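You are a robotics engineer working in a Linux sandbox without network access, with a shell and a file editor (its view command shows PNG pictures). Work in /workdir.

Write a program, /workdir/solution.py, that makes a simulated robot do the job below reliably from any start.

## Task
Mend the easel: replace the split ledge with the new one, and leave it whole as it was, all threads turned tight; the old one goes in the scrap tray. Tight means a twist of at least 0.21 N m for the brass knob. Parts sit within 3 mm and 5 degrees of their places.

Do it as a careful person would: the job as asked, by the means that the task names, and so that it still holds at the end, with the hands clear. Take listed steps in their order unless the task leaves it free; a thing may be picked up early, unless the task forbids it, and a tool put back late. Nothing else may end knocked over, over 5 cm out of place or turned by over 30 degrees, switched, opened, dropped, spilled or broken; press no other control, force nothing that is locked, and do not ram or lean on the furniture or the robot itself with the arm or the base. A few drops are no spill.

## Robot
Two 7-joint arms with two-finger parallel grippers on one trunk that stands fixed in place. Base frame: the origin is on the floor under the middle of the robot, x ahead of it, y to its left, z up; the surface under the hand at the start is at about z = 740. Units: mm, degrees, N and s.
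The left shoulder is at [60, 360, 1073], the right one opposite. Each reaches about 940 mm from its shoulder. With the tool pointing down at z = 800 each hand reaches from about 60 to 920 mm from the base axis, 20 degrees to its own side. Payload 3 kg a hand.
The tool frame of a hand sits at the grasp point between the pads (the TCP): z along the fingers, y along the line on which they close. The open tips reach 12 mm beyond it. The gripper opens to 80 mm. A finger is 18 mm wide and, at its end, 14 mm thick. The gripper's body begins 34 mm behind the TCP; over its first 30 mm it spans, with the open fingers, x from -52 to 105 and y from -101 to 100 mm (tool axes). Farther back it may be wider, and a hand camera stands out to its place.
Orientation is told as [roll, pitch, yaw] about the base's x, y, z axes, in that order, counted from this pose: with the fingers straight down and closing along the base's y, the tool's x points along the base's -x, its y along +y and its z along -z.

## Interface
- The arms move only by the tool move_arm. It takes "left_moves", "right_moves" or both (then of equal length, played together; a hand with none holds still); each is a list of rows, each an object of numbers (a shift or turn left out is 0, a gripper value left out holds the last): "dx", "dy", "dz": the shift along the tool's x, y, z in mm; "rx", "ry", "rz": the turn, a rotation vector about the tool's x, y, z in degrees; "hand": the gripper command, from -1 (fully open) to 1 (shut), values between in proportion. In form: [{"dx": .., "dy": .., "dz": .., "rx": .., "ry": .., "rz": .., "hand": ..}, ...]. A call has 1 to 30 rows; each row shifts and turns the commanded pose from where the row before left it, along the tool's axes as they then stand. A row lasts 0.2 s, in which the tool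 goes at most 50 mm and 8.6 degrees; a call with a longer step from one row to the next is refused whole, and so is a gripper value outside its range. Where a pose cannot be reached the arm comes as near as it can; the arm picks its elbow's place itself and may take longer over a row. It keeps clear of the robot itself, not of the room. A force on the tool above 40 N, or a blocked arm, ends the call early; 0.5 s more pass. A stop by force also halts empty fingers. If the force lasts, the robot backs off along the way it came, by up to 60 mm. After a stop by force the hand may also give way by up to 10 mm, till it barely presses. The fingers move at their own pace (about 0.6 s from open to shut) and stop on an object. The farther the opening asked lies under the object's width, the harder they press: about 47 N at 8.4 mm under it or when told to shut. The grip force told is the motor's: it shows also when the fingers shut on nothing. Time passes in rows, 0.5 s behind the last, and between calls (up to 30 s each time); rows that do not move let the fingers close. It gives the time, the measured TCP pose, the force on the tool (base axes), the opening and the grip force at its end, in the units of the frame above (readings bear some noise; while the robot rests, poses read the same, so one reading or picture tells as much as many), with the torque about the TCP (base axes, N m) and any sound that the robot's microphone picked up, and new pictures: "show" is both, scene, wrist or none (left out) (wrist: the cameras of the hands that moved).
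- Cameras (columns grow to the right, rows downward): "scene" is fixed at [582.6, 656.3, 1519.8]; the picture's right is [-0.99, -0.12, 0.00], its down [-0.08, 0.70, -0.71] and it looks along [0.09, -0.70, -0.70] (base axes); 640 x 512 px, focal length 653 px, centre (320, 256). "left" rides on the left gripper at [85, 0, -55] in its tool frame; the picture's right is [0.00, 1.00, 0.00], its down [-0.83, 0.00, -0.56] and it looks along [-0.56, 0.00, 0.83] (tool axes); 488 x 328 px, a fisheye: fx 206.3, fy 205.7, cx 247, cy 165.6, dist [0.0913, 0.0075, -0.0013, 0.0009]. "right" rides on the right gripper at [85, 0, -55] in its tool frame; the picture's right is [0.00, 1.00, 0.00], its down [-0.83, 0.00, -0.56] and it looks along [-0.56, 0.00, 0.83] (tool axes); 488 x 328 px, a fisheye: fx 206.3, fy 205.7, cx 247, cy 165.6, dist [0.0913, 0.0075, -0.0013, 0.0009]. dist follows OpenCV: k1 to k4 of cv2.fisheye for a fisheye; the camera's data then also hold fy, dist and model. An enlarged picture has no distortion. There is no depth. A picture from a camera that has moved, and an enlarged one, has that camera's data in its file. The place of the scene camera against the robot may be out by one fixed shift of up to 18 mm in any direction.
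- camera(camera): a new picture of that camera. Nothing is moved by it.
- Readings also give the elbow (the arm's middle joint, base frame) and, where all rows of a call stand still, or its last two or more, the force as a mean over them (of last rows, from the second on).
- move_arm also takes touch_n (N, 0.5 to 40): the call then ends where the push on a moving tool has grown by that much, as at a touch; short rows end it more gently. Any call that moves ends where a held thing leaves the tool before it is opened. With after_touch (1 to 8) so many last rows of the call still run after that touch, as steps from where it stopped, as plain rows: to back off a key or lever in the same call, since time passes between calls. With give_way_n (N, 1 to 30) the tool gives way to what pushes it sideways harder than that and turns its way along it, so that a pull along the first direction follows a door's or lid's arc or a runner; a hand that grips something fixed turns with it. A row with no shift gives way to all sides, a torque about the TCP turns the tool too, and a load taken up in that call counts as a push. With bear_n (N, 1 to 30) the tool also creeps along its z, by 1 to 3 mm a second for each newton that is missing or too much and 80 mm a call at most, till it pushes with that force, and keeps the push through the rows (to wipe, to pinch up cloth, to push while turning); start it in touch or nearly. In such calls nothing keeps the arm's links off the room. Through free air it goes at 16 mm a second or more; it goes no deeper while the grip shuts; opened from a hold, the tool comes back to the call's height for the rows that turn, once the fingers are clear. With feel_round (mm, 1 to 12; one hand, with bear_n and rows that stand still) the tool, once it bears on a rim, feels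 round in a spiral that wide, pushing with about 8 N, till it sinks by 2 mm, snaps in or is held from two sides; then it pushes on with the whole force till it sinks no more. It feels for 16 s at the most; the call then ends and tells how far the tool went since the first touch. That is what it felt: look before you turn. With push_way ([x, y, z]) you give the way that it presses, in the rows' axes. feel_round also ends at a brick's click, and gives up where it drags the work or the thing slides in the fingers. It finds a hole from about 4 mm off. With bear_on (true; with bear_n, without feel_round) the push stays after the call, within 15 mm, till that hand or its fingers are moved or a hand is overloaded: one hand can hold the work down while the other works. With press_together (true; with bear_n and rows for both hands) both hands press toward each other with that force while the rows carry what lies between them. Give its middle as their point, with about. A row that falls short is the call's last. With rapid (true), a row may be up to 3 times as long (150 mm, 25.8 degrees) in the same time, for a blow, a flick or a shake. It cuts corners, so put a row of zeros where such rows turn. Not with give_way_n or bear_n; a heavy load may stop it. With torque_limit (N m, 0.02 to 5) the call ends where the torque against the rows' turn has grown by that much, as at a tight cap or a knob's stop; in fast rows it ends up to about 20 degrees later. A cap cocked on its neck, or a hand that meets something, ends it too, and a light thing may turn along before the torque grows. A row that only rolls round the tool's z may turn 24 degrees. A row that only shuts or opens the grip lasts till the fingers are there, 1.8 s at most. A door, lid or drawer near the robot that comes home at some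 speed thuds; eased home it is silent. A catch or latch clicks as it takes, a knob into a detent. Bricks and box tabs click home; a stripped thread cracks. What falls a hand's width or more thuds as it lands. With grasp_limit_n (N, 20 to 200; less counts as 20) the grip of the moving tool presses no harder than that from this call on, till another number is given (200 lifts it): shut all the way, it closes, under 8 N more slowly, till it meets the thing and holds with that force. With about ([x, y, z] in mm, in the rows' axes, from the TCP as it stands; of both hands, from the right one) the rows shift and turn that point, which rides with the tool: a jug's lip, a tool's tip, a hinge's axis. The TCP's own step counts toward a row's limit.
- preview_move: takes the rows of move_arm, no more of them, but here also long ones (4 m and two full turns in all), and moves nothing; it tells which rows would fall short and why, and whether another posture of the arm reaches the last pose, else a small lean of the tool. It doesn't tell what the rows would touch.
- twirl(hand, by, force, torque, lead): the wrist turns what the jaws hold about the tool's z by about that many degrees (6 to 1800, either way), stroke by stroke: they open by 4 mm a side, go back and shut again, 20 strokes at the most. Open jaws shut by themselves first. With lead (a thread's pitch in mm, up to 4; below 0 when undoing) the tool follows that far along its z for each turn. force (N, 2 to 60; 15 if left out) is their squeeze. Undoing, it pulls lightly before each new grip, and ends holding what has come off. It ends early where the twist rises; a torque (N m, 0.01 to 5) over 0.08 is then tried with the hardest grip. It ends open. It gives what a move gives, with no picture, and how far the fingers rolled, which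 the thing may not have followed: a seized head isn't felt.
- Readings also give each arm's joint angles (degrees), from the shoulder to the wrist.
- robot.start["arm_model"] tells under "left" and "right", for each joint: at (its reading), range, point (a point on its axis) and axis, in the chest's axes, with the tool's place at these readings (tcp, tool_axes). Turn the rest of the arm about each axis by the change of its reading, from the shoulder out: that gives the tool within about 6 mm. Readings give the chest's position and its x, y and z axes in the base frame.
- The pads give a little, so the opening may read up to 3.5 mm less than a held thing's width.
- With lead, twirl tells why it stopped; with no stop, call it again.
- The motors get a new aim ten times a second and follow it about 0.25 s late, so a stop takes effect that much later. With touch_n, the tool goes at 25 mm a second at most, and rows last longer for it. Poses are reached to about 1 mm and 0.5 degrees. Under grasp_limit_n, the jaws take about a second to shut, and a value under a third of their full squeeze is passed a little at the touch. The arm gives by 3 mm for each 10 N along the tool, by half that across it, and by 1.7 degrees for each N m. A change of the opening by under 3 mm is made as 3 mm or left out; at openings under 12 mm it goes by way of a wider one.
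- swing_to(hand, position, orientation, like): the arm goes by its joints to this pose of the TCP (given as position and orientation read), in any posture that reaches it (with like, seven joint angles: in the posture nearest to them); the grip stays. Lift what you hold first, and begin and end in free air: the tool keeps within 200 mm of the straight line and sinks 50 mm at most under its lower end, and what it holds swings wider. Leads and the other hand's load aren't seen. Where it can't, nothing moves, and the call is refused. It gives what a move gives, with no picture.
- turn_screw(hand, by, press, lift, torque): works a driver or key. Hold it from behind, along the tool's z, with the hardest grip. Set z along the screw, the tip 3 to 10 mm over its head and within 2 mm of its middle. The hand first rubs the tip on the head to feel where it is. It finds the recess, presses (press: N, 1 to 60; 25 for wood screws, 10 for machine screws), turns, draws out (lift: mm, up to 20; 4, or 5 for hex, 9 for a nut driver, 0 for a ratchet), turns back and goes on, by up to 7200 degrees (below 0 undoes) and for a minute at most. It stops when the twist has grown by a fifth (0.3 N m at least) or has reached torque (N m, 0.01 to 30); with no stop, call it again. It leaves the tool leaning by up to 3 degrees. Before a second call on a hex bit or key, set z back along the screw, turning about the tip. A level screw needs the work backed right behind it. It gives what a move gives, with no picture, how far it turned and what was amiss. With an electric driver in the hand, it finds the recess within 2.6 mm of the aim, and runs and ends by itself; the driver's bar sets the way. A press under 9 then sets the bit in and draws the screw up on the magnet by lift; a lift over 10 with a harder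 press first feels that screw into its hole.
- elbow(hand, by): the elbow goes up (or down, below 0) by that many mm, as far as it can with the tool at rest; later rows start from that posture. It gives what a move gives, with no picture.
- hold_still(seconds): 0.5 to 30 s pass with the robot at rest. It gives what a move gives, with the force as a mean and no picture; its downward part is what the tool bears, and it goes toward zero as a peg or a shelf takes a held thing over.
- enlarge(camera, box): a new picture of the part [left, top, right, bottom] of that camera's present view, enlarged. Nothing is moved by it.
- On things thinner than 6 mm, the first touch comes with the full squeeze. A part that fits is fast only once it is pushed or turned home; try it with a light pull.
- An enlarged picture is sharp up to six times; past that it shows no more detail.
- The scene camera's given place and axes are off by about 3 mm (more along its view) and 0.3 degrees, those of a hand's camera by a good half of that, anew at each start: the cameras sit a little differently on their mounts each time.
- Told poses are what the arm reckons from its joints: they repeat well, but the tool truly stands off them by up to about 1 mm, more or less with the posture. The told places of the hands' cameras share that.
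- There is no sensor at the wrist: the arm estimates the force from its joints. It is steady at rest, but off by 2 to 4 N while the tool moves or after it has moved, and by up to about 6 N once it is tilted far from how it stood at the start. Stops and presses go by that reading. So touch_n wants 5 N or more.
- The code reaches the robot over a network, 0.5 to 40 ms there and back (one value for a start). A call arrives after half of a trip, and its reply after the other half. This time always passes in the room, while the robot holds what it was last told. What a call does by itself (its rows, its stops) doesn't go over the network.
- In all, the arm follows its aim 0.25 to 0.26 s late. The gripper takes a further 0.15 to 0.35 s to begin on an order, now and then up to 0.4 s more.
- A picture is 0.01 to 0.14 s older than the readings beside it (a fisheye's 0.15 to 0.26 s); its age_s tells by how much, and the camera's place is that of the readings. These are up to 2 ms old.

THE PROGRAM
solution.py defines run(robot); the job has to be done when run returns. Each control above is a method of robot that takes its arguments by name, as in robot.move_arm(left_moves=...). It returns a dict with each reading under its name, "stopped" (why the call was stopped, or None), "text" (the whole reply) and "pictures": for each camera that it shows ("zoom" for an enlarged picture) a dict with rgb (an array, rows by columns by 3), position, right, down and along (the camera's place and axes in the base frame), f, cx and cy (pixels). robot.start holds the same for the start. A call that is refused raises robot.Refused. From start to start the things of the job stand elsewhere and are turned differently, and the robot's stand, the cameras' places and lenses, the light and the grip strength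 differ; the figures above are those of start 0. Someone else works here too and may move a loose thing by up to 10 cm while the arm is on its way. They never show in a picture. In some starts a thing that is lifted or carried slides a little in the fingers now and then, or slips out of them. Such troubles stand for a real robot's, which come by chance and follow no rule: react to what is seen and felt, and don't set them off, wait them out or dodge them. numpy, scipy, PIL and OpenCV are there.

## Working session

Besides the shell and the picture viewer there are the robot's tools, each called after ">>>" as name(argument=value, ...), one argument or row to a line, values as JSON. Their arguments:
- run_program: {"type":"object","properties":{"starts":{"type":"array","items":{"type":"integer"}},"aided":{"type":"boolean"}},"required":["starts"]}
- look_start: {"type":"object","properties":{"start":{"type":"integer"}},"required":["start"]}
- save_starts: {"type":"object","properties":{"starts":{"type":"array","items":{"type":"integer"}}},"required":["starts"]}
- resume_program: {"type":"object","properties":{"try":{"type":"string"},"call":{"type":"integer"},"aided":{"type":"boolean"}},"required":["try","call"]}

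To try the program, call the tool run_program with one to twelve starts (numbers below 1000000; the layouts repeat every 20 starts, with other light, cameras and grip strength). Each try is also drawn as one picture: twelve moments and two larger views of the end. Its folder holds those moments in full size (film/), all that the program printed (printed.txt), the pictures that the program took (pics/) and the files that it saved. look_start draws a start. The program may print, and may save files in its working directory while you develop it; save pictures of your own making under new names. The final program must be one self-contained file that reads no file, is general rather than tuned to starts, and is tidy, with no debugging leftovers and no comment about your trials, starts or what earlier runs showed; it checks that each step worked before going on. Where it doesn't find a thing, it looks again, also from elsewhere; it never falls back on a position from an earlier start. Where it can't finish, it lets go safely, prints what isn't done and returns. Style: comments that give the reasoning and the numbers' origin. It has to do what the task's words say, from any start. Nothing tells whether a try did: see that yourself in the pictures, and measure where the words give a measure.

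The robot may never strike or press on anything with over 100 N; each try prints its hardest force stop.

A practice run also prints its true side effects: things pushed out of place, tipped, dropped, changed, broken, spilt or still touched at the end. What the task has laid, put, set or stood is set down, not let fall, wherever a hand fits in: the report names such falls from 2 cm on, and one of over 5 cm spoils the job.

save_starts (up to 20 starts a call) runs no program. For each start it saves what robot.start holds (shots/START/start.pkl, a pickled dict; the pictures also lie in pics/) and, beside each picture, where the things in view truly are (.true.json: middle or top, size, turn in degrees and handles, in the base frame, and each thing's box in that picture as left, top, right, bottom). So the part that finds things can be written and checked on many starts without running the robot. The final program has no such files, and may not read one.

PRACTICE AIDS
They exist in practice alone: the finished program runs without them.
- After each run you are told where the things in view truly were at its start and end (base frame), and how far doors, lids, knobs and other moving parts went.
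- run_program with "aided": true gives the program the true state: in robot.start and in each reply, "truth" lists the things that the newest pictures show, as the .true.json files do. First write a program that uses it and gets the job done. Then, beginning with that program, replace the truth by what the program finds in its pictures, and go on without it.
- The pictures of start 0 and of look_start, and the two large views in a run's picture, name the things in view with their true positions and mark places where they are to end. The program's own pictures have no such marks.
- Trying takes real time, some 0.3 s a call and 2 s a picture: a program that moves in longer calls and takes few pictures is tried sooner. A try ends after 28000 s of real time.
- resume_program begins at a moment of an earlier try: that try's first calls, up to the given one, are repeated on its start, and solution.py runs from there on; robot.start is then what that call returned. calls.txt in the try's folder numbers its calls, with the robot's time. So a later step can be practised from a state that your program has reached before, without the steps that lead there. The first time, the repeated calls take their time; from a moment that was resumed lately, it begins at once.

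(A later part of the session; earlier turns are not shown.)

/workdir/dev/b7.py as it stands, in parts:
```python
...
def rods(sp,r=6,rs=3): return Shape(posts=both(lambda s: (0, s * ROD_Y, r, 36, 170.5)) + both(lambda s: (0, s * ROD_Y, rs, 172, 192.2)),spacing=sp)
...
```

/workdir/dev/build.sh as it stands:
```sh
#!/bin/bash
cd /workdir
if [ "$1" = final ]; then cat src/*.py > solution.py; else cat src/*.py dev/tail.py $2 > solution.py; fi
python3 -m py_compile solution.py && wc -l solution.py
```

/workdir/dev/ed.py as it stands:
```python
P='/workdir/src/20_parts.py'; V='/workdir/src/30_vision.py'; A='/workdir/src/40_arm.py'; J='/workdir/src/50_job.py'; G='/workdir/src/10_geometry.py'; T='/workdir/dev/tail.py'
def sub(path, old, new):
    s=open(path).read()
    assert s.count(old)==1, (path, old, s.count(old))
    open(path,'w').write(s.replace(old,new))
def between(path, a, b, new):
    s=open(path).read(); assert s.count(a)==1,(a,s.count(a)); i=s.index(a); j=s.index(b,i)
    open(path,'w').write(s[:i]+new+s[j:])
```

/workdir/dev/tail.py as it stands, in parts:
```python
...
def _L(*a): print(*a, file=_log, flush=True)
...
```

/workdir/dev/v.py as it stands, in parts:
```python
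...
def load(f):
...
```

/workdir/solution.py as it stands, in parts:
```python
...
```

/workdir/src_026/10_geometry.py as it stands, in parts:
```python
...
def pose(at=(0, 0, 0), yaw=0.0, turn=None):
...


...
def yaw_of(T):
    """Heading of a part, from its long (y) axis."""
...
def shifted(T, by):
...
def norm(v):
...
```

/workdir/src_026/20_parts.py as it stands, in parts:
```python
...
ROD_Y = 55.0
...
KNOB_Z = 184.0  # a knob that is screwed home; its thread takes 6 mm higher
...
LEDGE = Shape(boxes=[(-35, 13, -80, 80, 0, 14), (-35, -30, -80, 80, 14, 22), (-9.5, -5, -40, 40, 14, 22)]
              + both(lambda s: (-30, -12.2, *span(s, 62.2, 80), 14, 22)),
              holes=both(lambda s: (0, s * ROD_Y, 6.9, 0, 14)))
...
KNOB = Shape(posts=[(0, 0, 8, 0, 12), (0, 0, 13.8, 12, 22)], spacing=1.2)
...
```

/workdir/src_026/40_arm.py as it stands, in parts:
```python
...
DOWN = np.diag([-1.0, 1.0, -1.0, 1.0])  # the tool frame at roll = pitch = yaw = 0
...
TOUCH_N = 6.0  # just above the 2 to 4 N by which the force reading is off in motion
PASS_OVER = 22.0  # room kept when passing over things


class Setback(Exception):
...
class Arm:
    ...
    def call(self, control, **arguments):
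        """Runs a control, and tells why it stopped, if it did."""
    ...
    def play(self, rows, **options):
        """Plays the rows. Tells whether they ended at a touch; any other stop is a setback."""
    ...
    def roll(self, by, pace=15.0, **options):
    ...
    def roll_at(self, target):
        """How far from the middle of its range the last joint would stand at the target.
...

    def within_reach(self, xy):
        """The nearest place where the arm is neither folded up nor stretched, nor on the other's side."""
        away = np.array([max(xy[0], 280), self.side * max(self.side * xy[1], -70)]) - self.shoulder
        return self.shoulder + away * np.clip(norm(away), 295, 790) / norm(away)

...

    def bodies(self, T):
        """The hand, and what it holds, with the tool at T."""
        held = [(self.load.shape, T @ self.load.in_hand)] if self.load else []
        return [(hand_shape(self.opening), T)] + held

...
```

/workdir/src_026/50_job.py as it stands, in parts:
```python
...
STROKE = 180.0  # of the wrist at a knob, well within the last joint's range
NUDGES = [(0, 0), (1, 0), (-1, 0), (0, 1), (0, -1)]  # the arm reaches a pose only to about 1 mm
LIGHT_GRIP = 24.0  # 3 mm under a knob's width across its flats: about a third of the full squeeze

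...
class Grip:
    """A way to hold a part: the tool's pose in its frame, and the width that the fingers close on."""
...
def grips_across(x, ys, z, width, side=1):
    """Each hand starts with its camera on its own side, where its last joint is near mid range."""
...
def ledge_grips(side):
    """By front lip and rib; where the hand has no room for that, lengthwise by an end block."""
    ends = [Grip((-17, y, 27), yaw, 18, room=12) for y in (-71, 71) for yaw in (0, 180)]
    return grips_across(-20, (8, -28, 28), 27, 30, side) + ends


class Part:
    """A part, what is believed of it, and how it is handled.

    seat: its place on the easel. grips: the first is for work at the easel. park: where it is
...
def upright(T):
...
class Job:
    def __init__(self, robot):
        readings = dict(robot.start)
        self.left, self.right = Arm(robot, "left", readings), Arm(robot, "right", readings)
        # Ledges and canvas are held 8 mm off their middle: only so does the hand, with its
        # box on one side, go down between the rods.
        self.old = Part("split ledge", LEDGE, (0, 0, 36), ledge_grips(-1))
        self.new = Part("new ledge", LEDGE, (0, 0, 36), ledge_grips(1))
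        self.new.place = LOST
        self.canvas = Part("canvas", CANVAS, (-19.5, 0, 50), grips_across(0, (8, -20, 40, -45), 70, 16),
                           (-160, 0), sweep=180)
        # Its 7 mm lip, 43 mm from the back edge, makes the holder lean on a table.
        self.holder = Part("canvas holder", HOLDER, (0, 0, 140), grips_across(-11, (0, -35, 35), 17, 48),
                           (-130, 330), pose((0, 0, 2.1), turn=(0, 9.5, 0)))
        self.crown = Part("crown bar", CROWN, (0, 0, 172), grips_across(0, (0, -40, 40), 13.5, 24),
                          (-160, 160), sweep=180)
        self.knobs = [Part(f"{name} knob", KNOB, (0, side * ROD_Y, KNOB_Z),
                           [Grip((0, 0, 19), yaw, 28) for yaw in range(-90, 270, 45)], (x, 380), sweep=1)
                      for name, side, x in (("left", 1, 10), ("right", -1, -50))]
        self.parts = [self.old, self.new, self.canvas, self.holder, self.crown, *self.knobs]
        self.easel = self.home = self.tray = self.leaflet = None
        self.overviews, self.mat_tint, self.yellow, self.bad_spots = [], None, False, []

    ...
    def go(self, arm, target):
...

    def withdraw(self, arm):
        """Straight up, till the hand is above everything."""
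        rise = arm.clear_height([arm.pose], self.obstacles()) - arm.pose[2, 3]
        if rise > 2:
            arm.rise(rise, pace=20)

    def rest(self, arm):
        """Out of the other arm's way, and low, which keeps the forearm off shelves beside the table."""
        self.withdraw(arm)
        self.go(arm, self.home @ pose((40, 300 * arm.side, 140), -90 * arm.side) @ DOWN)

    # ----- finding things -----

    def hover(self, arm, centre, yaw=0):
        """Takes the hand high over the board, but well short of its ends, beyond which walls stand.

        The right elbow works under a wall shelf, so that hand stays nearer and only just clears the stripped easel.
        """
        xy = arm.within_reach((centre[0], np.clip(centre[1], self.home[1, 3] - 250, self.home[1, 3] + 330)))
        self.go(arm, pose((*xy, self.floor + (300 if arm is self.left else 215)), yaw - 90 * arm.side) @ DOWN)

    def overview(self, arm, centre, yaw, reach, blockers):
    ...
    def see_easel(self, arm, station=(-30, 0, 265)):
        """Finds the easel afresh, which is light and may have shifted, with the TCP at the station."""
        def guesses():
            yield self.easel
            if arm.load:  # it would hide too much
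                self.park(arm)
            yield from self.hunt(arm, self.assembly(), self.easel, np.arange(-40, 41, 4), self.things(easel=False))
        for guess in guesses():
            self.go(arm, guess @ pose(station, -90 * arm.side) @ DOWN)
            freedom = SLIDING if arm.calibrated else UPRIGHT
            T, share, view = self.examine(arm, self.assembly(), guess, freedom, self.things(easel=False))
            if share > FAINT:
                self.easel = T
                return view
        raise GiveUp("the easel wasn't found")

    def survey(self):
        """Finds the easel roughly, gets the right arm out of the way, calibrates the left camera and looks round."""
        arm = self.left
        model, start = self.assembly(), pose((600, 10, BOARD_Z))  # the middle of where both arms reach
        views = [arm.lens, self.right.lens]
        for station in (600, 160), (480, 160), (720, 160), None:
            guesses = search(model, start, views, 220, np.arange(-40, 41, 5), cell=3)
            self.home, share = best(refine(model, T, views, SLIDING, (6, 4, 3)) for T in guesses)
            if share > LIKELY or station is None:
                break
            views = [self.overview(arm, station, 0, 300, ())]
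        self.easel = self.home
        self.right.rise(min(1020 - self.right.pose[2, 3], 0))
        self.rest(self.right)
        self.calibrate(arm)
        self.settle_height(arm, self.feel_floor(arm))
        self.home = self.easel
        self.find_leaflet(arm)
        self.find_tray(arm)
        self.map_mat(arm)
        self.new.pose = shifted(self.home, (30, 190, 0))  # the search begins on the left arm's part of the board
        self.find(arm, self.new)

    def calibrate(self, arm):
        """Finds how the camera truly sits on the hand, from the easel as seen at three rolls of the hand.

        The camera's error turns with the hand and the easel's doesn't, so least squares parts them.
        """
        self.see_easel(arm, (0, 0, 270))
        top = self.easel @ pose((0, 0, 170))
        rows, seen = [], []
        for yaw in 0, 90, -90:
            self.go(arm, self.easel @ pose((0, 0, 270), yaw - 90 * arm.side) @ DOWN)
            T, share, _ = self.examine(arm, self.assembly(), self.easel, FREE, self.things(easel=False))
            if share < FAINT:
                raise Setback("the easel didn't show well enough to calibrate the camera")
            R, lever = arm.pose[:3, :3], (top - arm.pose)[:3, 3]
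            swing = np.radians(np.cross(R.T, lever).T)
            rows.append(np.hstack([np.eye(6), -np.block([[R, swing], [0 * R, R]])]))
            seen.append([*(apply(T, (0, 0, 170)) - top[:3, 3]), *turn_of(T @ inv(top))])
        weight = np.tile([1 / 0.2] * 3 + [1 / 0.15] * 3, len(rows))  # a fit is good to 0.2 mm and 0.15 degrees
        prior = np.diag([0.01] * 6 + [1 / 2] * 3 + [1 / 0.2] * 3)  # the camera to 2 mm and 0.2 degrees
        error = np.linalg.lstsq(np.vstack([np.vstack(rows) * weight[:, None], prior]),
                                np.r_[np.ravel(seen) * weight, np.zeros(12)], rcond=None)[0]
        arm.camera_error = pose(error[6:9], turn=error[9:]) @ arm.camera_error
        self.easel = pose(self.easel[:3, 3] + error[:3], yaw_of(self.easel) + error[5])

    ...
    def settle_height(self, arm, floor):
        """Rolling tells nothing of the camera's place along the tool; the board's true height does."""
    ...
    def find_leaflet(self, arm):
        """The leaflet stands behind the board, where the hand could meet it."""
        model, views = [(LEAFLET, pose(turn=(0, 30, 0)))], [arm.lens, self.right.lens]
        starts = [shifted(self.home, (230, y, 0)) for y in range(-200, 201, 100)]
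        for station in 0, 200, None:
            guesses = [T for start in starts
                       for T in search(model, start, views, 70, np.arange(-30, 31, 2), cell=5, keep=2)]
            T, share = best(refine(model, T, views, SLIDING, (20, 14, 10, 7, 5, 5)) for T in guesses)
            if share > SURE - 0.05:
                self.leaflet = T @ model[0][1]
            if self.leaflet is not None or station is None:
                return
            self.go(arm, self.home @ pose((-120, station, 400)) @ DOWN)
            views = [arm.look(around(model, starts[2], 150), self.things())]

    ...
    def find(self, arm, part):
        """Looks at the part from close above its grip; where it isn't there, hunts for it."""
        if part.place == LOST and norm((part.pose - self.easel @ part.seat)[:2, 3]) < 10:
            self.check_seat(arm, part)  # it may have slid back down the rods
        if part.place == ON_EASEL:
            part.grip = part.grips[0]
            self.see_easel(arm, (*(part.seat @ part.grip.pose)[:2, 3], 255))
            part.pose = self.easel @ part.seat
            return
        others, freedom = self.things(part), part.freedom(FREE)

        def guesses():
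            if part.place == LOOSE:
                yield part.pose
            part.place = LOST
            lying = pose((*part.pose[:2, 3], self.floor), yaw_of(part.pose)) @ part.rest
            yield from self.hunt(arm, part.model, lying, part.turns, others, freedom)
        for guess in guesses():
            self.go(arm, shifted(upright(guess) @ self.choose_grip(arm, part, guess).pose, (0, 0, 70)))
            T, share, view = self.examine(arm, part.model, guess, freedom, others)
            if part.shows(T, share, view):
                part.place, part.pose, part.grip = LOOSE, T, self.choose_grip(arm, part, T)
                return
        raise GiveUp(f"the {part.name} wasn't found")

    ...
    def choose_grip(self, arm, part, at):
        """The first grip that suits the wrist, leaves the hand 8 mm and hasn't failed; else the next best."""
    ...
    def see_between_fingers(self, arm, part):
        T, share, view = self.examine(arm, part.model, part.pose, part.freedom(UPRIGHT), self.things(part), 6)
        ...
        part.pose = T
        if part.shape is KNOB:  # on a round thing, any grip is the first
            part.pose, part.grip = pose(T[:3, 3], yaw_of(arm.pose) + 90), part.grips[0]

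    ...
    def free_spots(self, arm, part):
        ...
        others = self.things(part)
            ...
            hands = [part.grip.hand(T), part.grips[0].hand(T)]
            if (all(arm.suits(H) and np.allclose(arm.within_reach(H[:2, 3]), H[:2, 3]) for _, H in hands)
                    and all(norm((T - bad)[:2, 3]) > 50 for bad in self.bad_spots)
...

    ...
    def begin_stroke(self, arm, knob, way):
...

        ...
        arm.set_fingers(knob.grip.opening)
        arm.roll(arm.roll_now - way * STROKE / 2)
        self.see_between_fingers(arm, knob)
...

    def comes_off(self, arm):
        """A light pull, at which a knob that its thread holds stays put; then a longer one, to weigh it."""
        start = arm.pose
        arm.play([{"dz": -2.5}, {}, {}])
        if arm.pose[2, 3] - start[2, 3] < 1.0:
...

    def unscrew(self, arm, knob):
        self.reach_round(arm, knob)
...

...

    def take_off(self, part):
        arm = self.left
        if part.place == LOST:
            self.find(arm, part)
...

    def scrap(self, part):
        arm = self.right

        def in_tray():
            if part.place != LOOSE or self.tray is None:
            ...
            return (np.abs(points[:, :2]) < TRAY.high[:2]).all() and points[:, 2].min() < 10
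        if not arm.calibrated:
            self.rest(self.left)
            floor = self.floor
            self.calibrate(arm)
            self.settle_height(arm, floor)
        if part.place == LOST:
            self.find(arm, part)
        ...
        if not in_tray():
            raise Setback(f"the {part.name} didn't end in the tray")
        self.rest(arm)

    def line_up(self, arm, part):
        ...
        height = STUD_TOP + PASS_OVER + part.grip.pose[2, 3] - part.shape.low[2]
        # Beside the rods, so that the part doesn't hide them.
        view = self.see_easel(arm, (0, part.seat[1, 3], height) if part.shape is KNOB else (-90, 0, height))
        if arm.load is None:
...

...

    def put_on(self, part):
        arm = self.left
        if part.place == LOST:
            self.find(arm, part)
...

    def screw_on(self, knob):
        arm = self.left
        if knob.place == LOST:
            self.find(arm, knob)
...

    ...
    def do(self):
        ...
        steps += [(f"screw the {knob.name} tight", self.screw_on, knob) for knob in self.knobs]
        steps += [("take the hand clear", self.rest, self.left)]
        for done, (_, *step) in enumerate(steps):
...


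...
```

```bash
cd /workdir/dev && cp -r ../src ../src_027 && cat > e11.py <<'EOF'
from ed import *
# --- arm
sub(A,'PASS_OVER = 22.0  # room kept when passing over things\n','PASS_OVER = 22.0  # room kept when passing over things\nREACH = 797.0  # from the shoulder, seen from above, with the tool down at working height\n')
between(A,'    def within_reach(self, xy):','    def bodies(self, T):','''    def within_reach(self, T):
        """The nearest pose where the arm is neither folded up nor stretched, nor on the other's side."""
        away = np.array([max(T[0, 3], 280), self.side * max(self.side * T[1, 3], -70)]) - self.shoulder
        xy = self.shoulder + away * np.clip(norm(away), 295, REACH - 10) / norm(away)
        return shifted(T, (*(xy - T[:2, 3]), 0))

    def suits(self, T):
        """In reach, and short of the ends of the last joint's 164 degrees each way, near which the tool strays."""
        return norm(T[:2, 3] - self.shoulder) < REACH and abs(self.roll_at(T)) < 148

''')
# --- parts
sub(J,'''    return grips_across(-20, (8, -28, 28), 27, 30, side) + ends
''','''    return grips_across(-20, (8, -28, 28), 27, 30, side) + ends


def knob_grips(side):
    return [Grip((0, 0, 19), side * yaw, 28) for yaw in range(-90, 270, 45)]
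''')
sub(J,'''        self.old = Part("split ledge", LEDGE, (0, 0, 36), ledge_grips(-1))
''','''        self.old = Part("split ledge", LEDGE, (0, 0, 36), ledge_grips(-1), RIGHT_PARK)
''')
sub(J,'''        self.knobs = [Part(f"{name} knob", KNOB, (0, side * ROD_Y, KNOB_Z),
                           [Grip((0, 0, 19), yaw, 28) for yaw in range(-90, 270, 45)], (x, 380), sweep=1)
''','''        self.knobs = [Part(f"{name} knob", KNOB, (0, side * ROD_Y, KNOB_Z), knob_grips(1), (x, 380), sweep=1)
''')
sub(J,'''        self.easel = self.home = self.tray = self.leaflet = None
''','''        # The left arm has the new ledge and the free mat on its side, and the right one the tray.
        self.for_right_arm, self.working = [self.old], self.left
        self.easel = self.home = self.tray = self.leaflet = None
''')
sub(J,'''LIGHT_GRIP = 24.0''','''RIGHT_PARK = (40, -220)  # from the easel: behind the tray
LIGHT_GRIP = 24.0''')
sub(J,'''    # ----- finding things -----
''','''    def arm_for(self, part):
        """The arm that handles the part, with its camera calibrated and the other arm out of its way."""
        arm = self.right if part in self.for_right_arm else self.left
        if arm is not self.working:
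            self.rest(self.working)
            self.working = arm
        if not arm.calibrated:
            self.calibrate(arm)
            self.settle_height(arm, self.home[2, 3])
        return arm

    # ----- finding things -----
''')
sub(J,'''        xy = arm.within_reach((centre[0], np.clip(centre[1], self.home[1, 3] - 250, self.home[1, 3] + 330)))
        self.go(arm, pose((*xy, self.floor + (300 if arm is self.left else 215)), yaw - 90 * arm.side) @ DOWN)
''','''        y = np.clip(centre[1], self.home[1, 3] - 250, self.home[1, 3] + 330)
        z = self.floor + (300 if arm is self.left else 215)
        self.go_to_look(arm, pose((centre[0], y, z), yaw - 90 * arm.side) @ DOWN)
''')
sub(J,'''    def withdraw(self, arm):''','''    def go_to_look(self, arm, target):
        self.go(arm, arm.within_reach(target))

    def withdraw(self, arm):''')
sub(J,'self.go(arm, guess @ pose(station, -90 * arm.side) @ DOWN)','self.go_to_look(arm, guess @ pose(station, -90 * arm.side) @ DOWN)')
sub(J,'self.go(arm, self.easel @ pose((0, 0, 270), yaw - 90 * arm.side) @ DOWN)','self.go_to_look(arm, self.easel @ pose((0, 0, 270), yaw - 90 * arm.side) @ DOWN)')
sub(J,'self.go(arm, self.home @ pose((-120, station, 400)) @ DOWN)','self.go_to_look(arm, self.home @ pose((-120, station, 400)) @ DOWN)')
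sub(J,'self.go(arm, shifted(upright(guess) @ self.choose_grip(arm, part, guess).pose, (0, 0, 70)))','self.go_to_look(arm, shifted(upright(guess) @ self.choose_grip(arm, part, guess).pose, (0, 0, 70)))')
sub(J,'np.allclose(arm.within_reach(H[:2, 3]), H[:2, 3])','np.allclose(arm.within_reach(H), H)')
sub(J,'''        self.find(arm, self.new)

''','''        self.find(arm, self.new)
        knob = self.knobs[1]
        if norm((self.home @ knob.seat)[:2, 3] - arm.shoulder) > REACH - 20:  # the easel may creep that far
            self.for_right_arm.append(knob)
            knob.grips, knob.park = knob_grips(-1), RIGHT_PARK

''')
sub(J,'pose(T[:3, 3], yaw_of(arm.pose) + 90), part.grips[0]','pose(T[:3, 3], yaw_of(arm.pose) + 90 * arm.side), part.grips[0]')
sub(J,'arm.roll(arm.roll_now - way * STROKE / 2)','arm.roll(arm.side * arm.roll_now - way * STROKE / 2)')
between(J,'''        start = arm.pose
        arm.play([{"dz": -2.5}, {}, {}])''','    def unscrew(self, arm, knob):','''        start, pulled = arm.pose[2, 3], 2.5
        arm.play([{"dz": -2.5}, {}, {}])
        if arm.pose[2, 3] - start > 1.0:
            arm.play([{"dz": -2}] * 3 + [{}])
            if not arm.laden:
                return True
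            pulled += 6
        arm.play([{"dz": pulled / 3}] * 3)
        return False

''')
sub(J,'''    def take_off(self, part):
        arm = self.left
''','''    def take_off(self, part):
        arm = self.arm_for(part)
''')
sub(J,'''    def scrap(self, part):
        arm = self.right

''','''    def scrap(self, part):
''')
sub(J,'''        if not arm.calibrated:
            self.rest(self.left)
            floor = self.floor
            self.calibrate(arm)
            self.settle_height(arm, floor)
''','''        arm = self.arm_for(part)
''')
sub(J,'''didn't end in the tray")
        self.rest(arm)
''','''didn't end in the tray")
''')
sub(J,'''    def put_on(self, part):
        arm = self.left
''','''    def put_on(self, part):
        arm = self.arm_for(part)
''')
sub(J,'''    def screw_on(self, knob):
        arm = self.left
''','''    def screw_on(self, knob):
        arm = self.arm_for(knob)
''')
sub(J,'''("take the hand clear", self.rest, self.left)''','''("take the hand clear", lambda: self.rest(self.working))''')
sub(J,'''        # Beside the rods, so that the part doesn't hide them.
''','''        # In front of the easel's foot, so that a long part doesn't hide the rods.
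''')
sub(J,'(-90, 0, height)','(-100, 0, height)')
EOF
python3 e11.py && cd .. && dev/build.sh dev && python3 - <<'EOF'
import pickle
for s in range(20):
    d=pickle.load(open(f'/workdir/shots/{s}/start.pkl','rb')); print(s,d['left_position'],end='; ')
print(d['arm_model']['right']['range'][6],d['arm_model']['left']['range'][6])
EOF
head -3 runs/027_start20/log.txt | cut -c1-100; grep -m1 '^#1 ' runs/027_start20/log.txt | cut -c1-150
```

```text
1497 solution.py
0 [493.2, 233.3, 1138.9]; 1 [621.6, 265.3, 1114.7]; 2 [479.0, 222.1, 1195.7]; 3 [573.2, 320.8, 1141.2]; 4 [629.1, 231.6, 1140.0]; 5 [592.0, 271.3, 1168.5]; 6 [613.1, 277.3, 1121.2]; 7 [575.3, 341.8, 1219.7]; 8 [619.1, 296.0, 1178.3]; 9 [457.1, 248.2, 1182.9]; 10 [580.1, 223.0, 1197.8]; 11 [480.2, 214.9, 1168.2]; 12 [521.2, 321.3, 1166.0]; 13 [560.6, 263.7, 1154.2]; 14 [598.6, 279.3, 1148.7]; 15 [643.0, 275.8, 1174.3]; 16 [630.1, 286.8, 1163.0]; 17 [606.7, 285.3, 1155.0]; 18 [612.6, 183.6, 1149.2]; 19 [535.8, 313.7, 1137.6]; [-209.0, 119.0] [-209.0, 119.0]
== survey
      fit v0 EASEL [669.79  34.1  749.  ] [ 0.    0.   -0.14] share 0.43 moved [0.79 0.1  0.  ]
      fit v0 EASEL [678.68  36.45 749.  ] [ 0.    0.   -0.49] share 0.16 moved [0.68 2.45 0.  ]
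#1 8s r survey/rise/move  [ 393.6 -117.5 1019.9] [0. 0. 0.] F[ 1.5 -0.2 -0.1] Tz -0.08 w80.0 g0.1 q7 24 el[  -5.  -316.  1390.1]  
```

```bash
cd /workdir && cat > dev/x_drop.py <<'EOF'
_KEYS = {493.2: 0, 621.6: 1, 479.0: 2, 573.2: 3, 629.1: 4, 592.0: 5, 613.1: 6, 575.3: 7, 619.1: 8, 457.1: 9, 580.1: 10, 480.2: 11, 521.2: 12, 560.6: 13, 598.6: 14, 643.0: 15, 630.1: 16, 606.7: 17, 612.6: 18, 535.8: 19}
_PLANS = {
 1: [('left knob', 'off22')],
 2: [('left knob', 'off6'), ('crown bar', 'off6'), ('canvas holder', 'off6'), ('split ledge', 'off6')],
 3: [('crown bar', 'off22'), ('canvas holder', 'off22'), ('split ledge', 'off22')],
 6: [('canvas', 'off22')],
 7: [('canvas holder', 'over'), ('canvas', 'over'), ('split ledge', 'tray')],
 8: [('new ledge', 'station'), ('canvas', 'station'), ('canvas holder', 'station'), ('crown bar', 'station')],
 9: [('new ledge', 'above'), ('canvas holder', 'above'), ('crown bar', 'above')],
 10: [('right knob', 'off22'), ('canvas', 'above')],
 12: [('left knob', 'station'), ('right knob', 'station')],
 13: [('left knob', 'above'), ('right knob', 'above')],
}
_plan = []
def _drop(arm, moment):
    if arm.load and (arm.load.name, moment) in _plan:
        _plan.remove((arm.load.name, moment)); print('DROP', arm.load.name, moment, _S['n']); _L('DROP', arm.load.name, moment)
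        arm.call('move_arm', **{f'{arm.name}_moves': [{'hand': 1 - (arm.opening + 7) / 40}, {}, {}]})
        arm.call('move_arm', **{f'{arm.name}_moves': [{'hand': 1}]})
_move0 = Arm.move
def _move(self, target, *a, **k):
    who = [f.name for f in _tb.extract_stack()]
    if 'lift' in who and 'withdraw' in who and self.pose[2, 3] > 930: _drop(self, 'off6')
    if ('park' in who or 'find_tray' in who) and self.pose[2, 3] > 930:
        _drop(self, 'off22')
        if norm((target - self.pose)[:2, 3]) < 8: _drop(self, 'over')
    if 'scrap' in who and 'set_down' in who: _drop(self, 'tray')
    if ('lower_onto_seat' in who or 'start_thread' in who) and 'line_up' not in who:
        _drop(self, 'station')
        if 'feel_to' in who: _drop(self, 'above')
    return _move0(self, target, *a, **k)
Arm.move = _move
_run1 = run
def run(robot):
    _plan.extend(_PLANS.get(_KEYS.get(robot.start['left_position'][0]), []))
    _run1(robot)
EOF
dev/build.sh dev dev/x_drop.py
```

```text
1533 solution.py
```

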